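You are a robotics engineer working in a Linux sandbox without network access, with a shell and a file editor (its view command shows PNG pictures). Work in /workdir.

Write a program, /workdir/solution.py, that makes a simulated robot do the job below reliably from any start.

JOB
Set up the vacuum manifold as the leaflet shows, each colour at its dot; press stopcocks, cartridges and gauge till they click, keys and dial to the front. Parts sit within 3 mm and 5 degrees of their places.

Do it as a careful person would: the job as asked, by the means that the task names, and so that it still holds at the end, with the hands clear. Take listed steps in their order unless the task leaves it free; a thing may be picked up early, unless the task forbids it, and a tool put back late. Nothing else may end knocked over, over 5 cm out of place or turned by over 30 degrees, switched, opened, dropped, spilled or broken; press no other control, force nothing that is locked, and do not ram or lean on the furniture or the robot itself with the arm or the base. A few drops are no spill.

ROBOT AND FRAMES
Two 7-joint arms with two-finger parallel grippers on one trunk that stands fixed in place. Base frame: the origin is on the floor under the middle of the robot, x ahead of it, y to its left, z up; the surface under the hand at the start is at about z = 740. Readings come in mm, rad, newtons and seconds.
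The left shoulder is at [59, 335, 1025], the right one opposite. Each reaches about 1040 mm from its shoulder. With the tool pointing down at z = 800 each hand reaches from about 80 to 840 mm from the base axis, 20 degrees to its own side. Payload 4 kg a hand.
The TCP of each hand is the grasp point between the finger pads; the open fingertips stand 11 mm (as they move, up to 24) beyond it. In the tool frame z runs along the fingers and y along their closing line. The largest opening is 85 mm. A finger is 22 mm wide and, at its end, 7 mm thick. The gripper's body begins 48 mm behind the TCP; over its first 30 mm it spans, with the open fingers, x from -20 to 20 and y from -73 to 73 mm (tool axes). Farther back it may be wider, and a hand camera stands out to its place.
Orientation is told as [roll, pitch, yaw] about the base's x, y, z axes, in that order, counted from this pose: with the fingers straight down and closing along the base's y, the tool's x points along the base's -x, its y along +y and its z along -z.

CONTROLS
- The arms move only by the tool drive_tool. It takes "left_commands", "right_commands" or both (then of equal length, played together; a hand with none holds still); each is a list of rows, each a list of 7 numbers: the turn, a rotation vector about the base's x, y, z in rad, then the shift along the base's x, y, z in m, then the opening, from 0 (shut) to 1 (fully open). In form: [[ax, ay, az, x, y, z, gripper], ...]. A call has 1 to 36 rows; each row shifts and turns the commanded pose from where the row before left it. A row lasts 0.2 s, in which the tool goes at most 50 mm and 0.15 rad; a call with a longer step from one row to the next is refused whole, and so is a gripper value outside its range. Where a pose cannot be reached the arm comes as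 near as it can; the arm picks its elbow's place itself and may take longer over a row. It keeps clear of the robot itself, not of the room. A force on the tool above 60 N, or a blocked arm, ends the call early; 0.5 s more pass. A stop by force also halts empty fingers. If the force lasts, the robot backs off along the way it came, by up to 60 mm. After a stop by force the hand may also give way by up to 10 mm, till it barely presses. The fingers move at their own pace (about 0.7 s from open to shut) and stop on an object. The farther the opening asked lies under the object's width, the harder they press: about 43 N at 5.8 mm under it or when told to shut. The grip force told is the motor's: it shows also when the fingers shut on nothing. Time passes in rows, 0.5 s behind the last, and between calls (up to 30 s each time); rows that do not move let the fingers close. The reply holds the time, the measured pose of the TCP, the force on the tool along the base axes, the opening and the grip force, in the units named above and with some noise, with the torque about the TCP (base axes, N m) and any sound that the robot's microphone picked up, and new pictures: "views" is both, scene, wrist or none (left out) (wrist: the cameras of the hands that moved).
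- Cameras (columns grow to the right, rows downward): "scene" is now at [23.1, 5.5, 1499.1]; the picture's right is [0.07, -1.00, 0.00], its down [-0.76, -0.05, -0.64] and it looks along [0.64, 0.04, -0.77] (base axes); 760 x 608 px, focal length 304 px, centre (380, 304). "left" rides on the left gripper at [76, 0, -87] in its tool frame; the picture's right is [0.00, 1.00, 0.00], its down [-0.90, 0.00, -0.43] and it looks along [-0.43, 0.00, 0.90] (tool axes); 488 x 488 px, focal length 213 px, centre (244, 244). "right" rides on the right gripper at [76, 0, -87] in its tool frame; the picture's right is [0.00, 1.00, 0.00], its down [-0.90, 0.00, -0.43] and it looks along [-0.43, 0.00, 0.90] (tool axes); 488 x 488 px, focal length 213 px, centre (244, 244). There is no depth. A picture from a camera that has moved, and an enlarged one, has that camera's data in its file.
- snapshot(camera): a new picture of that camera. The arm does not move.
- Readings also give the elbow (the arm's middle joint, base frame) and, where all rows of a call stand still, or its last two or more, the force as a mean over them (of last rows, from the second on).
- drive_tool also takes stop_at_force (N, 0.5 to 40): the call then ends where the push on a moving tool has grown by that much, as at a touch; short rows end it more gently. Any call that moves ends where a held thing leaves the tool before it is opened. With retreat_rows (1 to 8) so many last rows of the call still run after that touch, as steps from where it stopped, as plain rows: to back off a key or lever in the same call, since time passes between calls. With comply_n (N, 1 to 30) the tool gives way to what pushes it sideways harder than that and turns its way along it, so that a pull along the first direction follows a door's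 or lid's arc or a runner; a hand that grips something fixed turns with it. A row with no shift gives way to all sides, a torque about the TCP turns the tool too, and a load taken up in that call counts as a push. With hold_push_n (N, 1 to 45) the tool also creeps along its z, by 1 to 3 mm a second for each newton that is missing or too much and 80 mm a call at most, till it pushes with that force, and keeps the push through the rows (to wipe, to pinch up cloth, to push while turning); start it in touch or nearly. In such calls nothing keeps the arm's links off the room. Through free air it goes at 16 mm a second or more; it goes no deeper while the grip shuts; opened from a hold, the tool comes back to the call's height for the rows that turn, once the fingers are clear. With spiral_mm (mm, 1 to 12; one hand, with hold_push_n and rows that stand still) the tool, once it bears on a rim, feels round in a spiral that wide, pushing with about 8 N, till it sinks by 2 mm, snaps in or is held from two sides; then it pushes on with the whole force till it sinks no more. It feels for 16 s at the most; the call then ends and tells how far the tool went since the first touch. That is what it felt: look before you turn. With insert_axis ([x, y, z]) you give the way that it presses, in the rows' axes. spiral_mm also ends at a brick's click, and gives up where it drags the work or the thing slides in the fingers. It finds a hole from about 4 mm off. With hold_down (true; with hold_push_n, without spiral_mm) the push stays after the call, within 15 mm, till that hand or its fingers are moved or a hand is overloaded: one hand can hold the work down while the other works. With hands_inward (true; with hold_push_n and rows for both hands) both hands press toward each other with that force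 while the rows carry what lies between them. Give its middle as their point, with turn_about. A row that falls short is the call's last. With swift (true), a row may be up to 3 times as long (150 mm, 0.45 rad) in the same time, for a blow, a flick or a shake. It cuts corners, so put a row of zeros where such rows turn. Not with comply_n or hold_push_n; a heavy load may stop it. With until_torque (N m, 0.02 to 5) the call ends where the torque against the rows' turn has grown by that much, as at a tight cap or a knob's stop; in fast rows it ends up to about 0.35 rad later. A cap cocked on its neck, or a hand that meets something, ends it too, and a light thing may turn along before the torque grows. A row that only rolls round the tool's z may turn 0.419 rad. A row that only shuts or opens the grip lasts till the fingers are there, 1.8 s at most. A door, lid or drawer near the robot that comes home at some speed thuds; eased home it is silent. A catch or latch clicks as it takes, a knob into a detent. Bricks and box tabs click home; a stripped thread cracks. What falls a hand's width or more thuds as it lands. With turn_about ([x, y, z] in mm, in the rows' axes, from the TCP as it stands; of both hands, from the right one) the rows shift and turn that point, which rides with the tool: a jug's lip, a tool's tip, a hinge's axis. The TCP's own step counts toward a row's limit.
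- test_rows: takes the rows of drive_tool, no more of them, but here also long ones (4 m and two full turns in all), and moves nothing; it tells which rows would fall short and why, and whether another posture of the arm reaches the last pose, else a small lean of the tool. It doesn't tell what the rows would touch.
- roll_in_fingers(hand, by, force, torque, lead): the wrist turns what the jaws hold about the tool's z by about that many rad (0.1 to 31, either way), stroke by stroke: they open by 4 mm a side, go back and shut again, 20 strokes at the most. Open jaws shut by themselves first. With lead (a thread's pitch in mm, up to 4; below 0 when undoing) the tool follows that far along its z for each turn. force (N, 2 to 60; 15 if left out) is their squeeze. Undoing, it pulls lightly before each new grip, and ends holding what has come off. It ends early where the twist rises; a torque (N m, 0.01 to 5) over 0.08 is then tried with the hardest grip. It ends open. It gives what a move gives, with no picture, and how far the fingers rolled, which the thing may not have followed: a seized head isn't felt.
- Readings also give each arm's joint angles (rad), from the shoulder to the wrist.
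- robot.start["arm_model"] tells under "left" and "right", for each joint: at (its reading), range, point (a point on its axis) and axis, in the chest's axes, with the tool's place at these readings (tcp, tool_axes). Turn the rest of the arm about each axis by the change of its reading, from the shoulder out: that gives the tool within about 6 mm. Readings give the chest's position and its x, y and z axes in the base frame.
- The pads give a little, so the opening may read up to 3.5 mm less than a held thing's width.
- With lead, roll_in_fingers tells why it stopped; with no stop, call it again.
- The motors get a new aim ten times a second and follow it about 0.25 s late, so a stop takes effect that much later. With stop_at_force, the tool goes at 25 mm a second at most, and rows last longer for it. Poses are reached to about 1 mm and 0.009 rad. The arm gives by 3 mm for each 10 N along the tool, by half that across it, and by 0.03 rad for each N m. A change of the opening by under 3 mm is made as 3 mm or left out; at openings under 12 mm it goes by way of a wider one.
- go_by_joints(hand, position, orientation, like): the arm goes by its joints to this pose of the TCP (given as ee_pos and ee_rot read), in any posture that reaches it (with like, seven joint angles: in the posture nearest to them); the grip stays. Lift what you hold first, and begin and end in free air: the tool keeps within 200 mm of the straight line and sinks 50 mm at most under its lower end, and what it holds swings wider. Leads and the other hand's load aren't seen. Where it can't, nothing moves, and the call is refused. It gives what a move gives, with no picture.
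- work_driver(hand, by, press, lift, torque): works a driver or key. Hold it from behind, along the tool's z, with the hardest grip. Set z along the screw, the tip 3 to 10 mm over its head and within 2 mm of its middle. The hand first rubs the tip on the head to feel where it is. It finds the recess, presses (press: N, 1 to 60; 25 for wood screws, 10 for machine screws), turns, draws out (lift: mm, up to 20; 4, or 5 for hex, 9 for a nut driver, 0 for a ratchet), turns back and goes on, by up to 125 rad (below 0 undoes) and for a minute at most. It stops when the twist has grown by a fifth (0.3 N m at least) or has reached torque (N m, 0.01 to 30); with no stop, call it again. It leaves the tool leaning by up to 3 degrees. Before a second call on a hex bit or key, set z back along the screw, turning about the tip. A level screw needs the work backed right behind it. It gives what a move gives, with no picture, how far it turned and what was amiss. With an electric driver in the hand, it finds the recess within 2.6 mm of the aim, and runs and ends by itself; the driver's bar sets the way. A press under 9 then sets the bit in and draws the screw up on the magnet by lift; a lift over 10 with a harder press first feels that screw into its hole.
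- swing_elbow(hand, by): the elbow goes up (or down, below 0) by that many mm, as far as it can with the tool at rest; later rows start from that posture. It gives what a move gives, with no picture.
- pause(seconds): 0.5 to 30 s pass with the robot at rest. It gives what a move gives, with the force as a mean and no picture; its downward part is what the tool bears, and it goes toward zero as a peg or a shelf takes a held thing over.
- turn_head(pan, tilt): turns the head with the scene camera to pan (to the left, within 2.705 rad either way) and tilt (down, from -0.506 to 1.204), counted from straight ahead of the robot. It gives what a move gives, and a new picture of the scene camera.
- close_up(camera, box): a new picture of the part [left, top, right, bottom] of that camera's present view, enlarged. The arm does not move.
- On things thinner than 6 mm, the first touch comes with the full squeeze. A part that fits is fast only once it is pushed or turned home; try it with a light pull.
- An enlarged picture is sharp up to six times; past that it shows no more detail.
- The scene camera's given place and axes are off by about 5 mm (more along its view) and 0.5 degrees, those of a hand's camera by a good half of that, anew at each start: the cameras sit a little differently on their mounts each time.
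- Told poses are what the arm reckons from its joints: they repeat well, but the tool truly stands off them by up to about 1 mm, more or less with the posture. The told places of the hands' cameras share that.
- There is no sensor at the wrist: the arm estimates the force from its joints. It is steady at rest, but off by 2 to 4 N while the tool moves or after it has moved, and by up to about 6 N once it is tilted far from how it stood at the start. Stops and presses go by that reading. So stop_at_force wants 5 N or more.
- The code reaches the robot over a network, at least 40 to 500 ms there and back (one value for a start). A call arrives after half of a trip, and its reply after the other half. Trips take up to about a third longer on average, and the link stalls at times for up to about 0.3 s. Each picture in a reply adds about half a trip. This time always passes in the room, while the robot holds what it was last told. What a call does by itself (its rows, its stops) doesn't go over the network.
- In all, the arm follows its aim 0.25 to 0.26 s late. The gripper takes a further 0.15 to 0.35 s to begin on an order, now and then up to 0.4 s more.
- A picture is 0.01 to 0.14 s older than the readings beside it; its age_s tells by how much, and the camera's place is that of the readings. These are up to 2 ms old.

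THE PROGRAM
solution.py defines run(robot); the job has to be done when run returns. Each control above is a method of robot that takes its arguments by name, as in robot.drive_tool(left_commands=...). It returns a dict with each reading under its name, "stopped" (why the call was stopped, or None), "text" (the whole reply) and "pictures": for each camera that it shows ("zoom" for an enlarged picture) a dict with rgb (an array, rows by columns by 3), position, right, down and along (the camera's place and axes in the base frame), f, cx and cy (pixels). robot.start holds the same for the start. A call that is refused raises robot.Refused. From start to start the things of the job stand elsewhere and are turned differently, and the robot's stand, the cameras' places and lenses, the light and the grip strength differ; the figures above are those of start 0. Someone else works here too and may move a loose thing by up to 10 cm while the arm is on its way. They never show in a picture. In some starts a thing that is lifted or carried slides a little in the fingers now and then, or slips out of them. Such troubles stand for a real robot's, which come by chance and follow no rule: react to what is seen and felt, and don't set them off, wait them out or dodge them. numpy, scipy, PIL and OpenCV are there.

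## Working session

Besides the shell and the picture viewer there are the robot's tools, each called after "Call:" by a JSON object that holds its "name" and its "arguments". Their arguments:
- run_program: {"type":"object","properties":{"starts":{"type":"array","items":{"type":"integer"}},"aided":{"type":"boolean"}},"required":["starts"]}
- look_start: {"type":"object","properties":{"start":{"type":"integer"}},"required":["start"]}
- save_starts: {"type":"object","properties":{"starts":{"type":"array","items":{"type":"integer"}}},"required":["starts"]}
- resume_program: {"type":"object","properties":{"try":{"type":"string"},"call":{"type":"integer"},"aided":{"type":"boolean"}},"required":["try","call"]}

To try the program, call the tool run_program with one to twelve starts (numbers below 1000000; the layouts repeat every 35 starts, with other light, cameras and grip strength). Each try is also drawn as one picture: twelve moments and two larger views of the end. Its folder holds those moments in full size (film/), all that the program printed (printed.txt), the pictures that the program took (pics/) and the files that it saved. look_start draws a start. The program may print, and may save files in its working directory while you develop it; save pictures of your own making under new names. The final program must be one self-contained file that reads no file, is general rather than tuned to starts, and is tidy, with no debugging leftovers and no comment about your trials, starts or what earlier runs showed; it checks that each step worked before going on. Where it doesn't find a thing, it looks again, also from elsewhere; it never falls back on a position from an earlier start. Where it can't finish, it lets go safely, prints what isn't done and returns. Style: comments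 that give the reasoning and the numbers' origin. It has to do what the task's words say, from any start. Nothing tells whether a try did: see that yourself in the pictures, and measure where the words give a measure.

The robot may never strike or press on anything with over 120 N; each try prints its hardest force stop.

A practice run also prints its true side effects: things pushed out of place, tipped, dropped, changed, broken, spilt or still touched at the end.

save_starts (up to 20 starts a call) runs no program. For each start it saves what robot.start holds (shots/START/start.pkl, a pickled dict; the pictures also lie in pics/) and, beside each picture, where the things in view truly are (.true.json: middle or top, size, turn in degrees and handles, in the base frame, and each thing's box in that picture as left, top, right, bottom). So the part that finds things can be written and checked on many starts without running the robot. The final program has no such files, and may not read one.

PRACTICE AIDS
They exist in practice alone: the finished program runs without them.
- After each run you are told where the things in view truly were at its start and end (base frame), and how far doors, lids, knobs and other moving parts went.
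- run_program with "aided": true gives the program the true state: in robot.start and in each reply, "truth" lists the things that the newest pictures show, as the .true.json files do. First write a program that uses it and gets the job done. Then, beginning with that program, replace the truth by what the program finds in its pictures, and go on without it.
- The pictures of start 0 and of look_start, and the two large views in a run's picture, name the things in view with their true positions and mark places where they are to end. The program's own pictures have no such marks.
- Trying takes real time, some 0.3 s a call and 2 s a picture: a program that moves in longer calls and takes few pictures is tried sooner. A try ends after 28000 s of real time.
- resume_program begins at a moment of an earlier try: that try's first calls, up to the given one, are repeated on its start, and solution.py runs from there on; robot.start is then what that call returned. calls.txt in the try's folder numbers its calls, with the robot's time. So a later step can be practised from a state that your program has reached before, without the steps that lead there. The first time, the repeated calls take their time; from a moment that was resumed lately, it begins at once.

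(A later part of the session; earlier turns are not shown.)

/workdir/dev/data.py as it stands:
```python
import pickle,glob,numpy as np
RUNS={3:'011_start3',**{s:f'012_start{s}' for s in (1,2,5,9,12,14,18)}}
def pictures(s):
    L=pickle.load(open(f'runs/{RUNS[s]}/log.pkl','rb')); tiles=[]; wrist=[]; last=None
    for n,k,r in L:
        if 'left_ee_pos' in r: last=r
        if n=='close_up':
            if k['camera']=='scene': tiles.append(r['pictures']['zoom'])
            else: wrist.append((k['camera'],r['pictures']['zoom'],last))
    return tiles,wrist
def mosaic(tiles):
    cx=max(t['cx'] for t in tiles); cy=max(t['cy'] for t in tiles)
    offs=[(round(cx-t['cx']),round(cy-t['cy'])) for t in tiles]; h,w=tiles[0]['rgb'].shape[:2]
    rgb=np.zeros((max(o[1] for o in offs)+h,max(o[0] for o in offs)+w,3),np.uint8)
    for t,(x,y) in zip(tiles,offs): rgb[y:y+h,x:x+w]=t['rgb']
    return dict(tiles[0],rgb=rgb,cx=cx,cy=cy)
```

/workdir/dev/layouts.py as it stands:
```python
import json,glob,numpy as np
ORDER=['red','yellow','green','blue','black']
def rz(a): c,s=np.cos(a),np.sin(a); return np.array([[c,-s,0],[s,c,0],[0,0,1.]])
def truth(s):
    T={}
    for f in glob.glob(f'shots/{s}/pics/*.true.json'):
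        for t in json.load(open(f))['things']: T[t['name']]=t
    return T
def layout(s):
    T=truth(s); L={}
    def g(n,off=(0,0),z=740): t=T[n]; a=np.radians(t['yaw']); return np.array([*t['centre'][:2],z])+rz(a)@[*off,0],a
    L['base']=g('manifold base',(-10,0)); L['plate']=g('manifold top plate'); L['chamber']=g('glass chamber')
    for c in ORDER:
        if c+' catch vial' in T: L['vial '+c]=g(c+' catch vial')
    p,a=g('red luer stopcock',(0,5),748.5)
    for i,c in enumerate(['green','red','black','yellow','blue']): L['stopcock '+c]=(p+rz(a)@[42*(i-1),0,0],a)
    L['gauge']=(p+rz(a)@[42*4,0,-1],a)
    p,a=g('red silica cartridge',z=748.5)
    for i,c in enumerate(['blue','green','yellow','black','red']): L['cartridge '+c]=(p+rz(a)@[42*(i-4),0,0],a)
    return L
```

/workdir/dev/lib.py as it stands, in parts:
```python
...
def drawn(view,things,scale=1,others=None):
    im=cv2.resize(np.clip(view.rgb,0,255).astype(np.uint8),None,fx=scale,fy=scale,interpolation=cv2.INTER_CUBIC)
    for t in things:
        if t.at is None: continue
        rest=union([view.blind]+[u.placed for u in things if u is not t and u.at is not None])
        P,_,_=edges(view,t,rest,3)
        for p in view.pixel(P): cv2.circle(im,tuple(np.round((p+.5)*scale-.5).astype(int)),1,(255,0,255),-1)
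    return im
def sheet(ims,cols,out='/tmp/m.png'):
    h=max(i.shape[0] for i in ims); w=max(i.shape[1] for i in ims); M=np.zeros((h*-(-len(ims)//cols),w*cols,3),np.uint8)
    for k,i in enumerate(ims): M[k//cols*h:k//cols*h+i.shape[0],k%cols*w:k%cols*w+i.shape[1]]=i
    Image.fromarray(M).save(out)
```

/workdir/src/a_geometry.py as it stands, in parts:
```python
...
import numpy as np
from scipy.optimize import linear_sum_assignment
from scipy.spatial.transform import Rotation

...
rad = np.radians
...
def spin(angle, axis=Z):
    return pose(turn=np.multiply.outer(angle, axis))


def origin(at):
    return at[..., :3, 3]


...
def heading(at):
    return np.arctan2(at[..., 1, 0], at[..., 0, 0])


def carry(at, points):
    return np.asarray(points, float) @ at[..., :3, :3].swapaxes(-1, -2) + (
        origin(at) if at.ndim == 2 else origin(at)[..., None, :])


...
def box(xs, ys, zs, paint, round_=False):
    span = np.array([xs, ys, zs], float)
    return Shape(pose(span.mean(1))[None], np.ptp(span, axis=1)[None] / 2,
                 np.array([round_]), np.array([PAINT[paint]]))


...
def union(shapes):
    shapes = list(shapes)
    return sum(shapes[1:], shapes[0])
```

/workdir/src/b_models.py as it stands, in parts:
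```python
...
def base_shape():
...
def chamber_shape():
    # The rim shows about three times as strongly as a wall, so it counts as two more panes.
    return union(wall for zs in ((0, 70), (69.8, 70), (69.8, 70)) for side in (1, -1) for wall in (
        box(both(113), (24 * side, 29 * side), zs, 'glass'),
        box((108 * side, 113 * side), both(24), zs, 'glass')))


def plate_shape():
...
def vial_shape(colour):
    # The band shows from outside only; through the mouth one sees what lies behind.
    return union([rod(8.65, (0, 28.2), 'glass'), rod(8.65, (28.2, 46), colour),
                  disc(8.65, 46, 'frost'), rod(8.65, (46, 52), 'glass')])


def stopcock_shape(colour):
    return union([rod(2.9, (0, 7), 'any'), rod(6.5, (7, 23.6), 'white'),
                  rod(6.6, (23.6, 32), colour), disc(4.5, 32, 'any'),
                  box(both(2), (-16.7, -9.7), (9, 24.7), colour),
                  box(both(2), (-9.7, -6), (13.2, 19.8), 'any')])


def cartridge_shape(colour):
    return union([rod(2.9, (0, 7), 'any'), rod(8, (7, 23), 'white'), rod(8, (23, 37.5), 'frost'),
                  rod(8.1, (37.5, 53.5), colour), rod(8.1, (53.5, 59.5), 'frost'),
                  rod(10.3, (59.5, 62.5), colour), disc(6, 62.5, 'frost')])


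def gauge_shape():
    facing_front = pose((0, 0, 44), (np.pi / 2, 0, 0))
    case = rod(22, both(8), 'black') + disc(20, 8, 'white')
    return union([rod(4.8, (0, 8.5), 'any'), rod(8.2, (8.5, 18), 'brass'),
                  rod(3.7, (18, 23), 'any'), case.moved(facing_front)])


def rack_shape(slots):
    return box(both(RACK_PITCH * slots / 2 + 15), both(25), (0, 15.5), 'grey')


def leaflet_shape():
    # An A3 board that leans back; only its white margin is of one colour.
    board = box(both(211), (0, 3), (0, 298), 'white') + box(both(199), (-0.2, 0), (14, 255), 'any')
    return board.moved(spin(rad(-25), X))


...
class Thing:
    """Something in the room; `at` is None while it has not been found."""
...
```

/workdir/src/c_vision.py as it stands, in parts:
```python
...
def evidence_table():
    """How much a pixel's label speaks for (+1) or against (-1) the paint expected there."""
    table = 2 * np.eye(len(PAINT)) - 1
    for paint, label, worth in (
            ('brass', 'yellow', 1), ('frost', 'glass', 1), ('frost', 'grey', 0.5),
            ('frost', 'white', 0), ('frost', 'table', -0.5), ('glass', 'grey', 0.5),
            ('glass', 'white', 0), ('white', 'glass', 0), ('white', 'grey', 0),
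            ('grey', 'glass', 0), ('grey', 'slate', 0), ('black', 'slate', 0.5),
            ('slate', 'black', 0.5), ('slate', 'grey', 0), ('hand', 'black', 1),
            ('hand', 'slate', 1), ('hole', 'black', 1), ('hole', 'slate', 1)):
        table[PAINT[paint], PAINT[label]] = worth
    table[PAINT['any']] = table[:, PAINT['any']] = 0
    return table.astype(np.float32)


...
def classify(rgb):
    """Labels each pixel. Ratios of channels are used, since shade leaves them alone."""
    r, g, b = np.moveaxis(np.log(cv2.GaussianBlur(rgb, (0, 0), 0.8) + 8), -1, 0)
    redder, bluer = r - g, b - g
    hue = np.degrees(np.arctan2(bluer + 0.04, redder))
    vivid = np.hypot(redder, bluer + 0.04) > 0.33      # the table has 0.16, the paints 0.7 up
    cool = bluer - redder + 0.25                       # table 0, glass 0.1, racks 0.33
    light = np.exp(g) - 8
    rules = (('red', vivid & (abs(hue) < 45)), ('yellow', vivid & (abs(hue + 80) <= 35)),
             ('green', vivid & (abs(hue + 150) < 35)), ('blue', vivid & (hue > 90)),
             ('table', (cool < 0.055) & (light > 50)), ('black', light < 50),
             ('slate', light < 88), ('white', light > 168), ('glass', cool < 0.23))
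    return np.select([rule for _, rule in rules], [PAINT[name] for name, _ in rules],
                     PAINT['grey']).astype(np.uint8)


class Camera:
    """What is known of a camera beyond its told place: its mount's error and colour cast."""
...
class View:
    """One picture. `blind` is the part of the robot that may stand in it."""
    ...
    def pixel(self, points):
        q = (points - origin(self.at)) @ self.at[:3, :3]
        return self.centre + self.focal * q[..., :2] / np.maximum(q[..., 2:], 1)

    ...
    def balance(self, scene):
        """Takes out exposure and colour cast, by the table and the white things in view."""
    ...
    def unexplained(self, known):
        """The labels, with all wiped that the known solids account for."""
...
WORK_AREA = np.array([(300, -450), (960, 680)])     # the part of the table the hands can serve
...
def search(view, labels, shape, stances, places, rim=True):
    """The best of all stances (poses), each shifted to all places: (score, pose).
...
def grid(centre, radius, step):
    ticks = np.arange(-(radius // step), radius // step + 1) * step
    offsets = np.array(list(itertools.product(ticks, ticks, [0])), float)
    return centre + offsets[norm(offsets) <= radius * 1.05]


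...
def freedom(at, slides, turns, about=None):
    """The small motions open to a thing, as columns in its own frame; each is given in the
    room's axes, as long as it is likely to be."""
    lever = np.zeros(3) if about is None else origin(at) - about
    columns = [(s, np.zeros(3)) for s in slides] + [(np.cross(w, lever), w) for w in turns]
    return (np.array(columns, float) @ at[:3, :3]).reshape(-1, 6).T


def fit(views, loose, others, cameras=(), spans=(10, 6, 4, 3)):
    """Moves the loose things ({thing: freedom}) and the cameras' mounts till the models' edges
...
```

View /tmp/m.png

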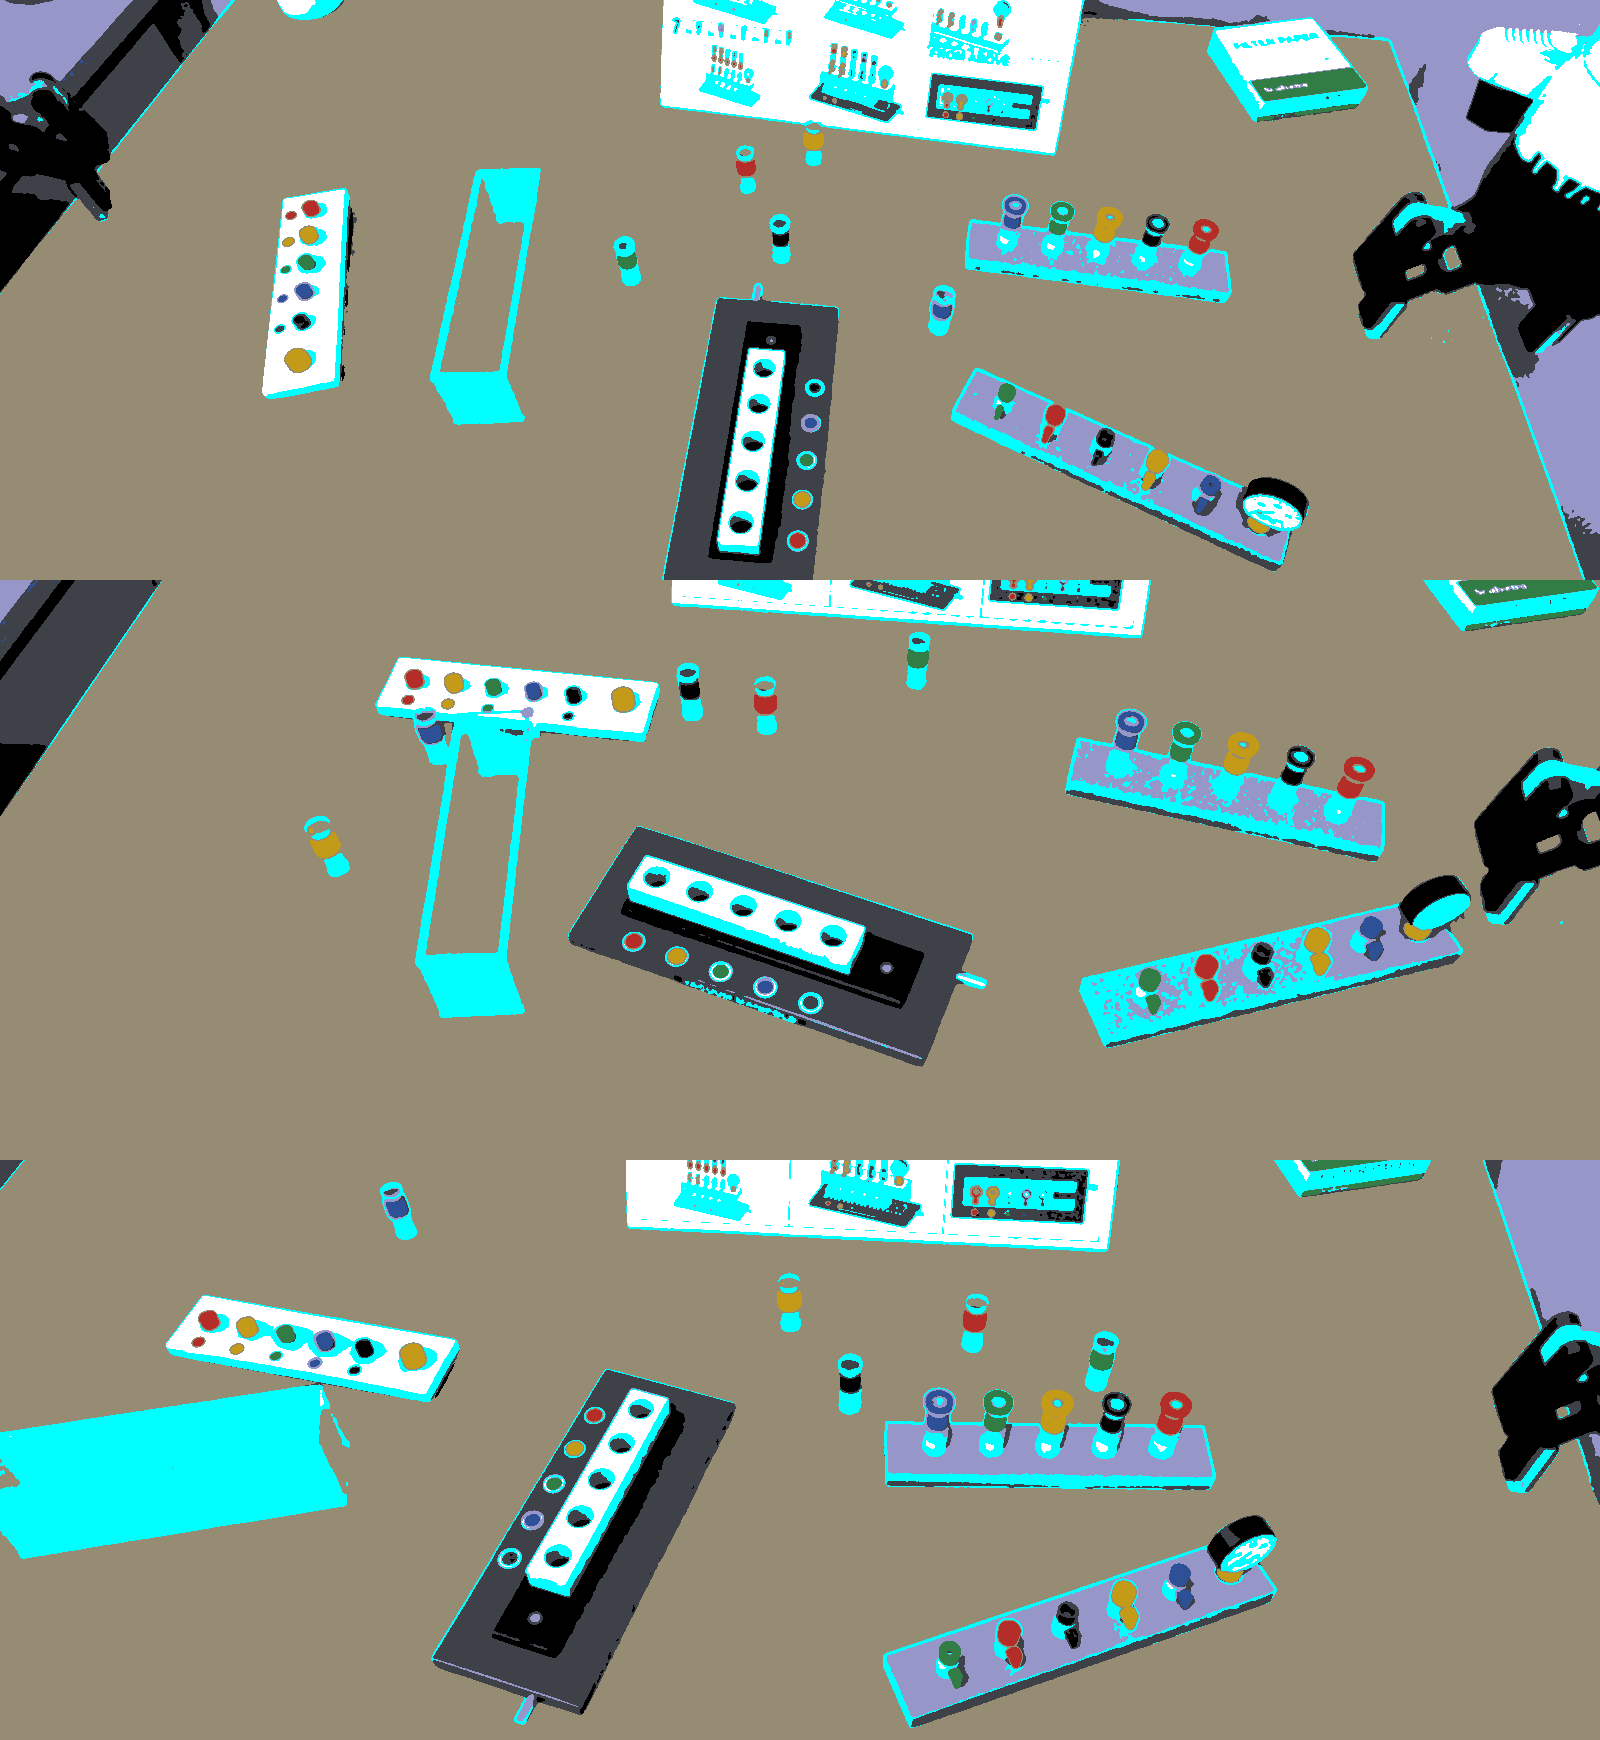

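View /tmp/m2.png

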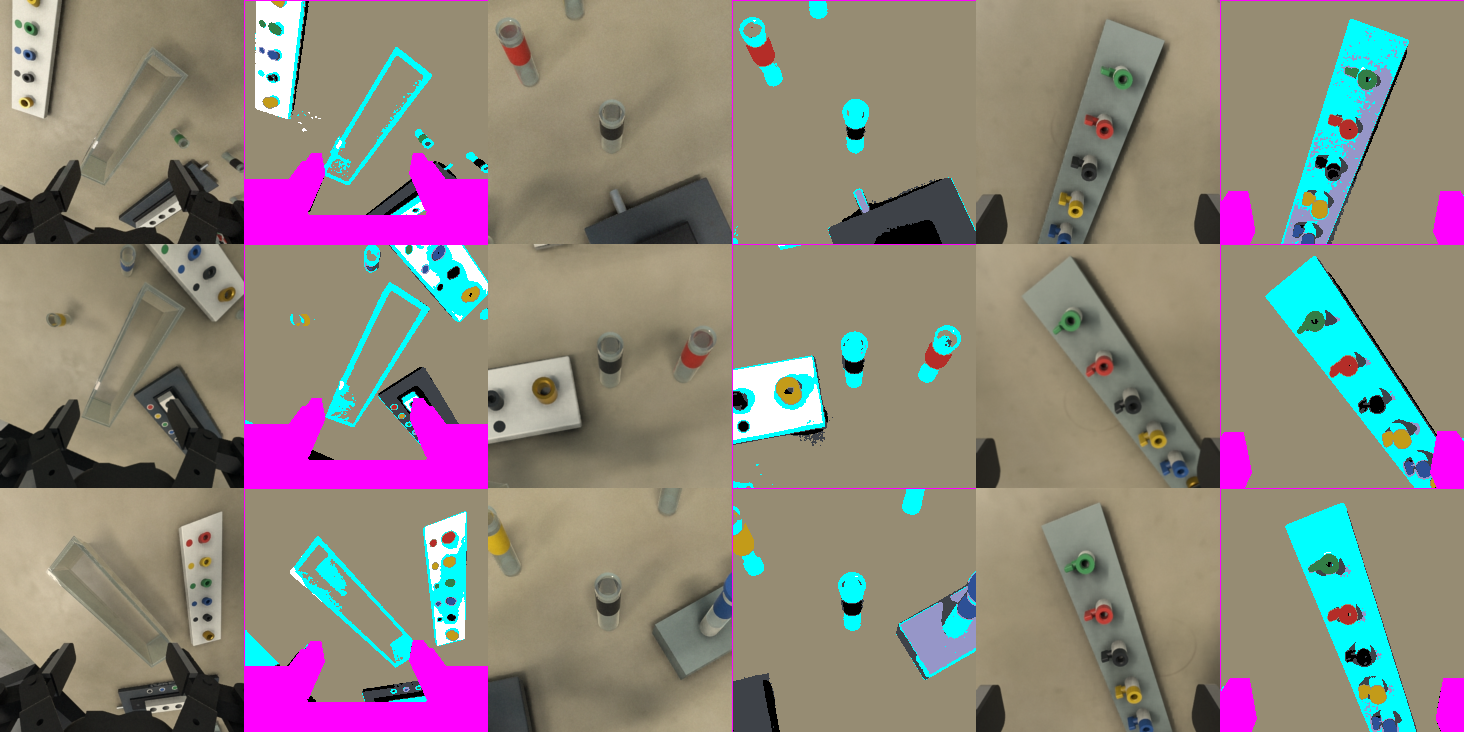

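```bash
cd /workdir; python3 - <<'EOF'
s=open('/workdir/src/c_vision.py').read()
s=s.replace("('glass', cool < 0.23))","('glass', cool < 0.18))").replace("# table 0, glass 0.1, racks 0.33","# table 0, glass 0.1, racks 0.25")
s=s.replace("('grey', 'glass', 0),","('grey', 'glass', 0.5),")
open('/workdir/src/c_vision.py','w').write(s)
s=open('/workdir/src/a_geometry.py').read()
s=s.replace("from scipy.optimize import linear_sum_assignment\n","")
open('/workdir/src/a_geometry.py','w').write(s)
EOF
cat > dev/t2.py <<'EOF'
from lib import *
from data import *
from layouts import layout
import time,pickle
NOTHING=box((0,1),(0,1),(-2,-1),'any')
def area(step):
    xs,ys=(np.arange(a,b,step) for a,b in WORK_AREA.T); return np.array(list(itertools.product(xs,ys,[TABLE_Z])),float)
def level(at,shift=6,z=.2,turn=4): return freedom(at,[shift*X,shift*Y,z*Z],[rad(turn)*Z])
def find(v,t,things,places,yaws,rim=True):
    t0=time.time()
    known=union([NOTHING]+[u.placed for u in things if u.at is not None and u is not t])
    lab=v.unexplained(known)
    sc,at=search(v,lab,t.shape,spin(rad(yaws)),places,rim)
    s2,at=search(v,lab,t.shape,spin(heading(at)+rad(np.arange(-6,7,1.5) if len(yaws)>12 else [0.])),grid(origin(at),8,1.5),rim)
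    t.at=at; t1=time.time()
    q=fit([v],{t:level(at)},known,spans=(6,4,3))[t]
    return f'{sc:.2f} {s2:.2f} q{q:.2f} {t1-t0:.1f}s+{time.time()-t1:.1f}'
ims=[];out={}
for s in map(int,sys.argv[1:]):
    L=layout(s)
    t,wr=pictures(s); v=View(mosaic(t),Camera(6,.5),NOTHING).balance(NOTHING)
    things=[]
    def go(key,t,*a,**k):
        things.append(t); m=find(v,t,things,*a,**k)
        e=(origin(t.at)[:2]-L[key][0][:2],round((np.degrees(heading(t.at)-L[key][1])+180)%360-180,1)) if key in L else (origin(t.at),np.degrees(heading(t.at)).round(1))
        print(s,t.name,m,*e); return t
    full=np.arange(0,360,6.)
    go('base',Thing('base',base_shape()),area(6),full)
    go('plate',Thing('plate',plate_shape()),area(5),full)
    go('',Thing('leaflet',leaflet_shape()),area(8)+[200,0,0],np.arange(-135,-44,3.))
    r6=go('',Thing('rack',rack_shape(6)),area(6),full[:30]-180)
    r5=go('',Thing('rack',rack_shape(5)),area(6),full[:30]-180)
    def along(r,z): h=r.shape.half[0,0]; return carry(r.at,np.array(list(itertools.product(np.arange(-h,h,2.5),np.arange(-8,9,2.5),[z]))))
    go('gauge',Thing('gauge',gauge_shape()),along(r6,7.5),full[::2],False)
    for c in COLOURS: go('stopcock '+c,Thing('stopcock',stopcock_shape(c),c),along(r6,8.5),full[::3],False)
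    for c in COLOURS: go('cartridge '+c,Thing('cartridge',cartridge_shape(c),c),along(r5,8.5),[0.],False)
    go('chamber',Thing('chamber',chamber_shape()),area(5),np.arange(0,180,4.))
    for c in COLOURS: go('vial '+c,Thing('vial',vial_shape(c),c),area(3),[0.])
    q=v.pixel(np.array([620,100,740.])).astype(int)
    ims.append(drawn(v,things)[q[1]-300:q[1]+330,max(q[0]-900,0):q[0]+700])
    pickle.dump([(t.name,t.at) for t in things],open(f'/tmp/found{s}.pkl','wb'))
sheet(ims,1)
EOF
time python3 dev/t2.py 1 5
```

```text
1 base 0.41 0.62 q0.89 1.1s+0.0 [-13.85   6.49] -0.5
1 plate 0.38 0.59 q0.98 1.4s+0.0 [-11.94   8.45] -0.2
1 leaflet 0.66 0.68 q0.14 0.3s+0.0 [900.6  211.62 740.  ] -42.7
1 rack 0.73 0.77 q0.63 0.4s+0.0 [ 636.43 -169.9   740.  ] -92.8
1 rack 0.60 0.63 q0.75 0.4s+0.0 [ 434.26 -162.7   740.01] -112.1
1 gauge 0.08 0.08 q0.26 0.1s+0.0 [226.22  78.35] 56.0
1 red stopcock 0.57 0.59 q0.57 0.1s+0.0 [ 175.27 -125.75] 151.4
1 yellow stopcock 0.62 0.65 q0.41 0.1s+0.0 [207.32  36.77] 163.9
1 green stopcock 0.57 0.63 q0.46 0.1s+0.0 [168.07 -37.87] 159.6
1 blue stopcock 0.53 0.54 q0.54 0.1s+0.0 [233.17 159.73] 165.3
1 black stopcock 0.03 0.06 q0.54 0.1s+0.0 [203.22  81.16] 166.2
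1 red cartridge -0.15 -0.03 q0.13 0.1s+0.0 [-219.28  130.56] 92.0
1 yellow cartridge -0.12 -0.03 q0.21 0.1s+0.0 [-246.9    -5.68] 92.0
1 green cartridge -0.09 0.00 q0.24 0.1s+0.0 [-205.11   44.62] 92.0
1 blue cartridge -0.12 -0.03 q0.13 0.1s+0.0 [-265.05 -127.73] 92.0
1 black cartridge -0.08 -0.07 q0.16 0.1s+0.0 [-270.47  -29.16] 92.0
1 chamber 0.82 0.82 q0.93 0.9s+0.0 [-12.3    6.78] 179.6
1 red vial 0.45 0.61 q0.99 0.1s+0.0 [-15.52   4.7 ] 130.0
1 yellow vial 0.42 0.37 q0.87 0.1s+0.0 [-15.43   4.73] 12.0
1 green vial 0.61 0.79 q0.93 0.1s+0.0 [-13.61   6.02] 110.1
1 blue vial 0.39 0.53 q0.87 0.1s+0.0 [-16.     5.24] -173.1
1 black vial 0.51 0.48 q0.99 0.1s+0.0 [-15.09   5.52] -109.0
5 base 0.28 0.53 q0.88 1.0s+0.0 [-4.77  5.3 ] 0.1
5 plate 0.45 0.60 q0.94 1.4s+0.0 [-4.82  5.05] -0.0
5 leaflet 0.52 0.62 q0.56 0.3s+0.0 [870.54  42.41 739.98] -88.8
5 rack 0.70 0.79 q0.72 0.5s+0.0 [ 532.88 -252.45  739.96] -68.1
5 rack 0.70 0.80 q0.78 0.5s+0.0 [ 687.9  -224.75  740.02] -99.6
5 gauge 0.62 0.66 q0.22 0.1s+0.0 [-4.3   6.57] -148.3
5 red stopcock 0.40 0.43 q0.80 0.1s+0.0 [-3.71  7.09] 112.3
5 yellow stopcock 0.42 0.43 q0.88 0.1s+0.0 [-4.11  7.7 ] 107.9
5 green stopcock 0.58 0.62 q0.80 0.1s+0.0 [-3.55  6.87] 111.9
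5 blue stopcock 0.46 0.47 q0.78 0.1s+0.0 [-4.44  8.09] 107.8
5 black stopcock 0.40 0.40 q0.96 0.1s+0.0 [-3.84  7.36] -1.4
5 red cartridge 0.26 0.30 q0.81 0.1s+0.0 [-5.25  8.64] 101.2
5 yellow cartridge 0.23 0.23 q0.83 0.1s+0.0 [-5.97  7.96] 100.0
5 green cartridge 0.29 0.34 q0.81 0.1s+0.0 [-6.06  7.7 ] 100.4
5 blue cartridge 0.18 0.25 q0.83 0.1s+0.0 [-6.41  7.44] 100.1
5 black cartridge 0.27 0.28 q0.72 0.1s+0.0 [-5.57  8.34] 102.3
5 chamber 0.59 0.57 q0.89 1.0s+0.0 [-5.    4.51] -179.5
5 red vial 0.44 0.55 q0.90 0.1s+0.0 [-5.73  6.02] 17.0
5 yellow vial 0.39 0.40 q0.82 0.1s+0.0 [-4.15  4.4 ] -88.0
5 green vial 0.42 0.76 q0.84 0.1s+0.0 [-6.06  6.75] -82.0
5 blue vial 0.23 0.23 q0.62 0.1s+0.0 [-159.16 -302.09] 162.5
5 black vial 0.43 0.47 q0.94 0.1s+0.0 [-5.81  5.83] 24.0
real	0m15.072s
user	0m14.953s
sys	0m0.265s
```

View /tmp/m.png

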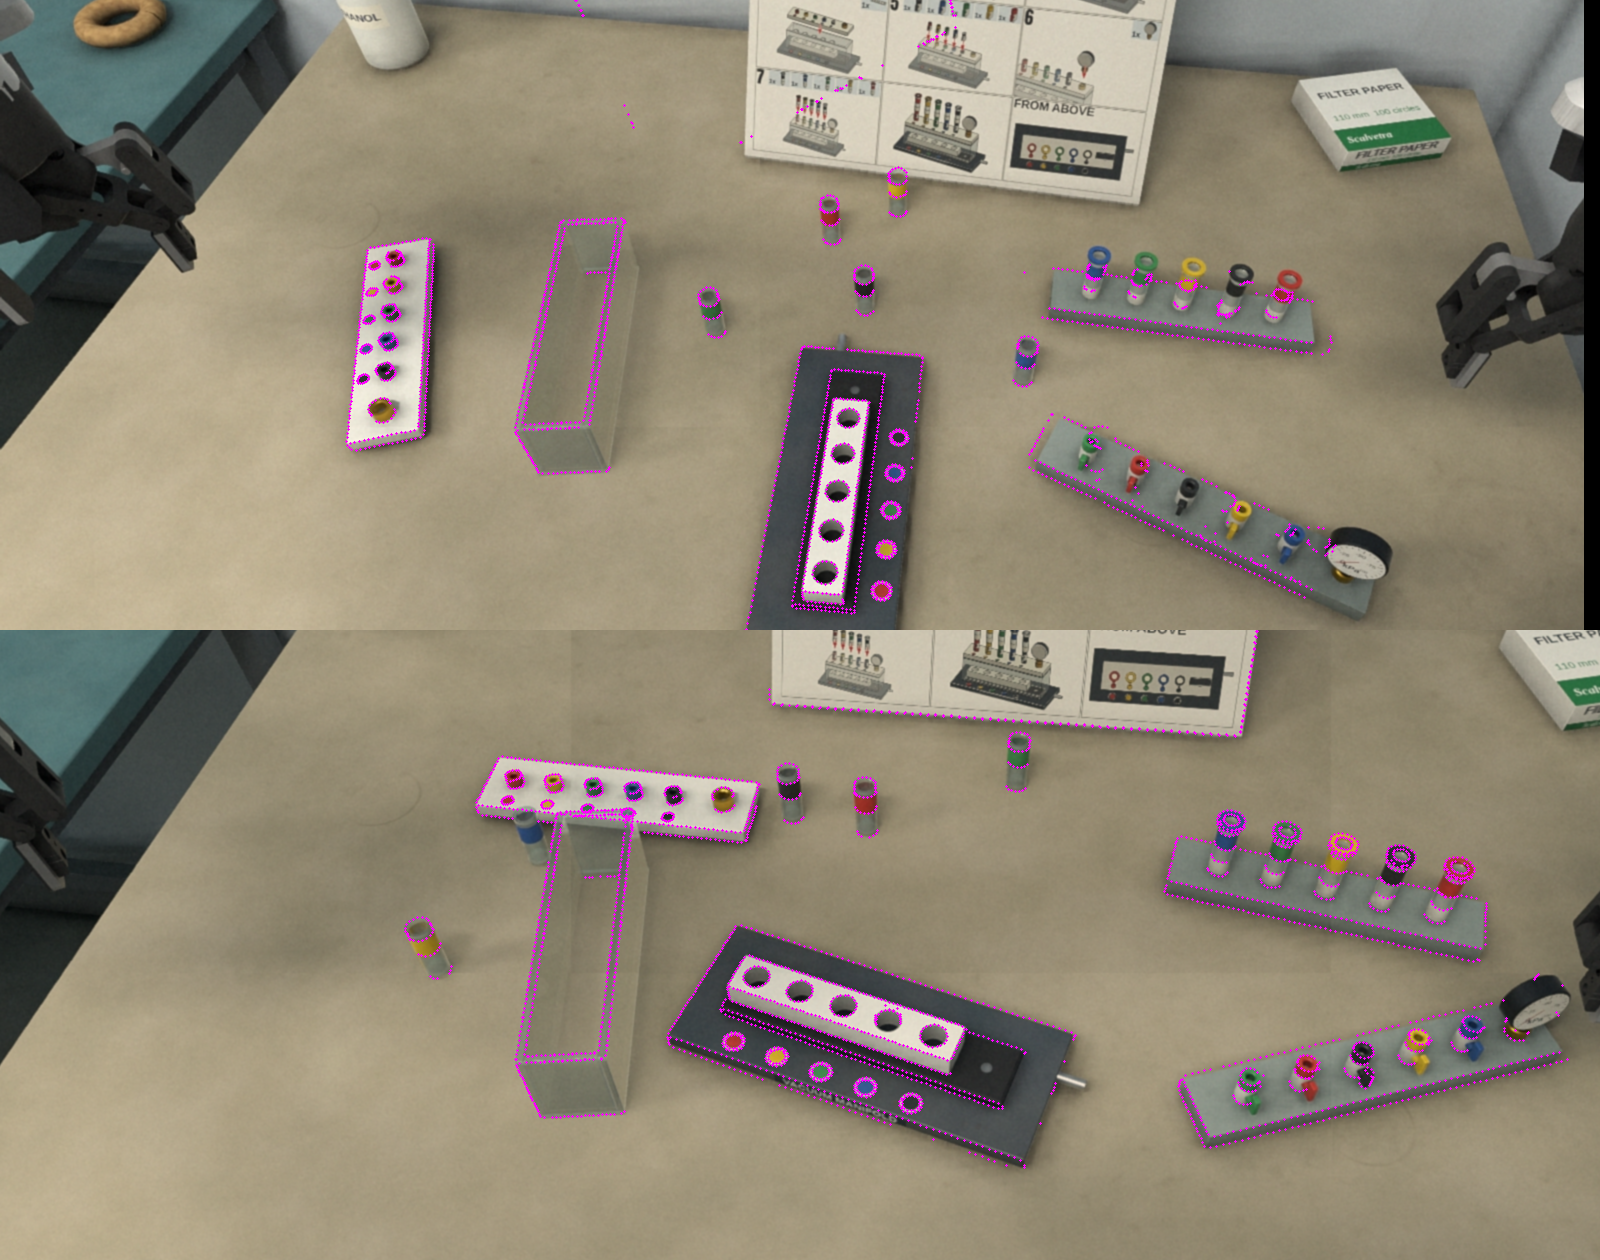

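```bash
cd /workdir && ls -la . src dev && cat src/a_geometry.py
```

```text
.:
total 40
drwxr-xr-x  8 agent agent 4096 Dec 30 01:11 .
drwxr-xr-x 22 root  root  4096 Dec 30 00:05 ..
drwxr-xr-x  2 agent agent 4096 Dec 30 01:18 dev
drwxr-xr-x  2 agent agent 4096 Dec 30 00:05 pics
drwxr-xr-x 19 agent agent 4096 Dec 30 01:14 runs
drwxr-xr-x 22 agent agent 4096 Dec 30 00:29 shots
-rw-r--r--  1 agent agent 6254 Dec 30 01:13 solution.py
drwxr-xr-x  2 agent agent 4096 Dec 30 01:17 src
drwxr-xr-x  3 agent agent 4096 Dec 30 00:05 start0

dev:
total 64
drwxr-xr-x 2 agent agent 4096 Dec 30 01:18 .
drwxr-xr-x 8 agent agent 4096 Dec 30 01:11 ..
-rw-r--r-- 1 agent agent 2473 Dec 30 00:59 base0.py
-rw-r--r-- 1 agent agent 1631 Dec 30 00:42 base1.py
-rw-r--r-- 1 agent agent  832 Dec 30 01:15 data.py
-rw-r--r-- 1 agent agent 4329 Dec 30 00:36 dims.py
-rw-r--r-- 1 agent agent 2852 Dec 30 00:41 dims2.py
-rw-r--r-- 1 agent agent 5815 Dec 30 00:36 eng0.py
-rw-r--r-- 1 agent agent 1017 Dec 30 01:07 layouts.py
-rw-r--r-- 1 agent agent 1354 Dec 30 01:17 lib.py
-rw-r--r-- 1 agent agent  946 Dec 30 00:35 meas.py
-rw-r--r-- 1 agent agent  884 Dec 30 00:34 mont.py
-rw-r--r-- 1 agent agent  562 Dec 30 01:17 t1.py
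-rw-r--r-- 1 agent agent 2473 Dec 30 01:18 t2.py

src:
total 40
drwxr-xr-x 2 agent agent  4096 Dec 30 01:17 .
drwxr-xr-x 8 agent agent  4096 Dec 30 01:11 ..
-rw-r--r-- 1 agent agent  7652 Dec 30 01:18 a_geometry.py
-rw-r--r-- 1 agent agent  4635 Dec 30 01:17 b_models.py
-rw-r--r-- 1 agent agent 13603 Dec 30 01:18 c_vision.py
import itertools
from collections import namedtuple
from functools import lru_cache

import cv2
import numpy as np
from scipy.spatial.transform import Rotation

# ------------------------------------------------------------------ geometry
# Lengths are in mm; a pose is a 4 x 4 matrix, or a stack of them.

X, Y, Z = np.eye(3)
rad = np.radians


def pose(shift=(0, 0, 0), turn=(0, 0, 0)):
    """The pose with this origin and this rotation vector."""
    shift, turn = np.broadcast_arrays(np.asarray(shift, float), np.asarray(turn, float))
    out = np.zeros(shift.shape[:-1] + (4, 4))
    rotation = Rotation.from_rotvec(turn.reshape(-1, 3).copy()).as_matrix()
    out[..., :3, :3] = rotation.reshape(shift.shape + (3,))
    out[..., :3, 3] = shift
    out[..., 3, 3] = 1
    return out


def spin(angle, axis=Z):
    return pose(turn=np.multiply.outer(angle, axis))


def origin(at):
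    return at[..., :3, 3]


def rotvec(at):
    return Rotation.from_matrix(at[..., :3, :3]).as_rotvec()


def heading(at):
    return np.arctan2(at[..., 1, 0], at[..., 0, 0])


def carry(at, points):
    return np.asarray(points, float) @ at[..., :3, :3].swapaxes(-1, -2) + (
        origin(at) if at.ndim == 2 else origin(at)[..., None, :])


def raised(at, height):
    return pose(np.multiply.outer(height, Z)) @ at


def norm(v):
    return np.linalg.norm(v, axis=-1)


def unit(v):
    return v / np.maximum(norm(v), 1e-12)[..., None]


def dot(a, b):
    return (a * b).sum(-1)


inv = np.linalg.inv

# Paints as they look on a level surface once the table is balanced to its own value.
PAINTS = {
    'table': (150, 140, 115), 'red': (180, 45, 40), 'yellow': (195, 155, 25),
    'green': (50, 125, 70), 'blue': (45, 80, 150), 'black': (38, 38, 38),
    'white': (205, 203, 195), 'slate': (62, 66, 72), 'grey': (120, 132, 130),
    'glass': (120, 142, 146), 'frost': (135, 138, 128), 'brass': (150, 110, 25),
    'hole': (70, 70, 68), 'hand': (45, 44, 42), 'any': (128, 128, 128)}
PAINT = {name: i for i, name in enumerate(PAINTS)}
RGB = np.array(list(PAINTS.values()), float)


class Shape:
    """A union of boxes and cylinders (along their own z), each with a paint."""

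    def __init__(self, at, half, round_, paint):
        self.at, self.half, self.round, self.paint = at, half, round_, paint

    def __add__(self, other):
        return Shape(*(np.concatenate(pair) for pair in zip(self.fields(), other.fields())))

    def __getitem__(self, which):
        return Shape(*(field[which] for field in self.fields()))

    def fields(self):
        return self.at, self.half, self.round, self.paint

    def moved(self, by):
        return Shape(by @ self.at, self.half, self.round, self.paint)

    def corners(self):
        signs = np.array(list(itertools.product((-1, 1), repeat=3)))
        return carry(self.at, signs * self.half[:, None])

    def distance(self, points):
        """Signed distance of each solid (rows) from each point (columns)."""
        q = abs((points - origin(self.at)[:, None]) @ self.at[:, :3, :3])
        radial = np.hypot(q[self.round, :, 0], q[self.round, :, 1])
        q[self.round, :, 0], q[self.round, :, 1] = radial, -np.inf
        q -= self.half[:, None]
        return norm(np.maximum(q, 0)) + np.minimum(q.max(-1), 0)

    def cast(self, eye, rays):
        """Depth, paint and expected colour of what each ray meets first."""
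        axes = self.at[:, :3, :3]
        start = (eye - origin(self.at))[:, None] @ axes
        way = rays @ axes + 1e-12
        a, b = (-self.half[:, None] - start) / way, (self.half[:, None] - start) / way
        enter, leave = np.minimum(a, b), np.maximum(a, b)
        s, w = start[self.round, :, :2], way[self.round, :, :2]
        middle = -dot(s, w) / dot(w, w)
        chord = middle ** 2 - (dot(s, s) - self.half[self.round, :1] ** 2) / dot(w, w)
        root = np.sqrt(np.maximum(chord, 0))
        enter[self.round, :, :2] = np.where(chord > 0, middle - root, np.inf)[..., None]
        leave[self.round, :, :2] = (middle + root)[..., None]
        depth = enter.max(-1)
        depth[(depth > leave.min(-1)) | (depth < 0)] = np.inf
        glass = self.paint == PAINT['glass']
        opaque = np.where(glass[:, None], np.inf, depth)
        ray, first = np.arange(len(rays)), opaque.argmin(0)
        hit = np.isfinite(opaque[first, ray])
        face = enter[first, ray].argmax(-1)
        # The light comes from above: upright faces are about 30 % darker.
        level = abs(axes[first, 2, face]) * (~self.round[first] | (face == 2))
        colour = np.where(hit[:, None], RGB[self.paint[first]] * (0.7 + 0.3 * level)[:, None],
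                          RGB[PAINT['table']])
        # Each pane lets about two thirds of what is behind it through.
        panes = (depth[glass] < opaque[first, ray]).sum(0)
        colour += (1 - 0.67 ** panes)[:, None] * (RGB[PAINT['glass']] - colour)
        paint = np.where(hit, self.paint[first], np.where(panes, PAINT['glass'], PAINT['table']))
        return np.where(hit, opaque[first, ray], depth.min(0)), paint, colour

    def outline(self, eye, step):
        """Points about `step` apart on all edges and silhouettes, and their directions."""
        points, ways = [], []
        for at, half, round_, _ in zip(*self.fields()):
            lines = []
            if round_:
                count = int(np.clip(2 * np.pi * half[0] / step, 16, 90))
                a = np.linspace(0, 2 * np.pi, count, endpoint=False)
                for z in (1, -1) if half[2] > 0.3 else (1,):
                    points.append(carry(at, np.c_[np.cos(a), np.sin(a), z + 0 * a] * half))
                    ways.append(np.c_[-np.sin(a), np.cos(a), 0 * a] @ at[:3, :3].T)
                ex, ey, _ = (eye - origin(at)) @ at[:3, :3]
                wide = np.arccos(min(1, half[0] / max(np.hypot(ex, ey), 1e-9)))
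                for a in np.arctan2(ey, ex) + np.array([wide, -wide]):
                    lines.append((np.array([np.cos(a), np.sin(a), 0]), 2))
            else:
                for axis, a, b in itertools.product(range(3), (1, -1), (1, -1)):
                    lines.append((np.roll([0, a, b], axis), axis))
            for middle, axis in lines:
                count = int(min(2 * half[axis] / step, 60))
                along = np.linspace(-1, 1, 2 * count + 1)[1::2] * max(half[axis] - 1, 0)
                points.append(carry(at, middle * half + np.outer(along, np.eye(3)[axis])))
                ways.append(np.tile(at[:3, axis], (count, 1)))
        return np.vstack(points), np.vstack(ways)

    def skin(self, step):
        """Points about `step` apart all over the surface."""
        points = []
        for at, half, round_, _ in zip(*self.fields()):
            ticks = [np.linspace(-1, 1, int(np.ceil(2 * h / step)) + 1) for h in half]
            q = np.stack(np.meshgrid(*ticks), -1).reshape(-1, 3)
            q = q[abs(q).max(1) == 1]
            if round_:
                q[:, :2] = unit(q[:, :2]) * abs(q[:, :2]).max(1, keepdims=True)
            points.append(carry(at, q * half))
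        return np.vstack(points)


def box(xs, ys, zs, paint, round_=False):
    span = np.array([xs, ys, zs], float)
    return Shape(pose(span.mean(1))[None], np.ptp(span, axis=1)[None] / 2,
                 np.array([round_]), np.array([PAINT[paint]]))


def rod(radius, zs, paint, x=0, y=0):
    return box((x - radius, x + radius), (y - radius, y + radius), zs, paint, round_=True)


def disc(radius, z, paint, x=0, y=0):
    return rod(radius, (z - 0.1, z + 0.05), paint, x, y)


def both(half):
    return -half, half


def union(shapes):
    shapes = list(shapes)
    return sum(shapes[1:], shapes[0])
```

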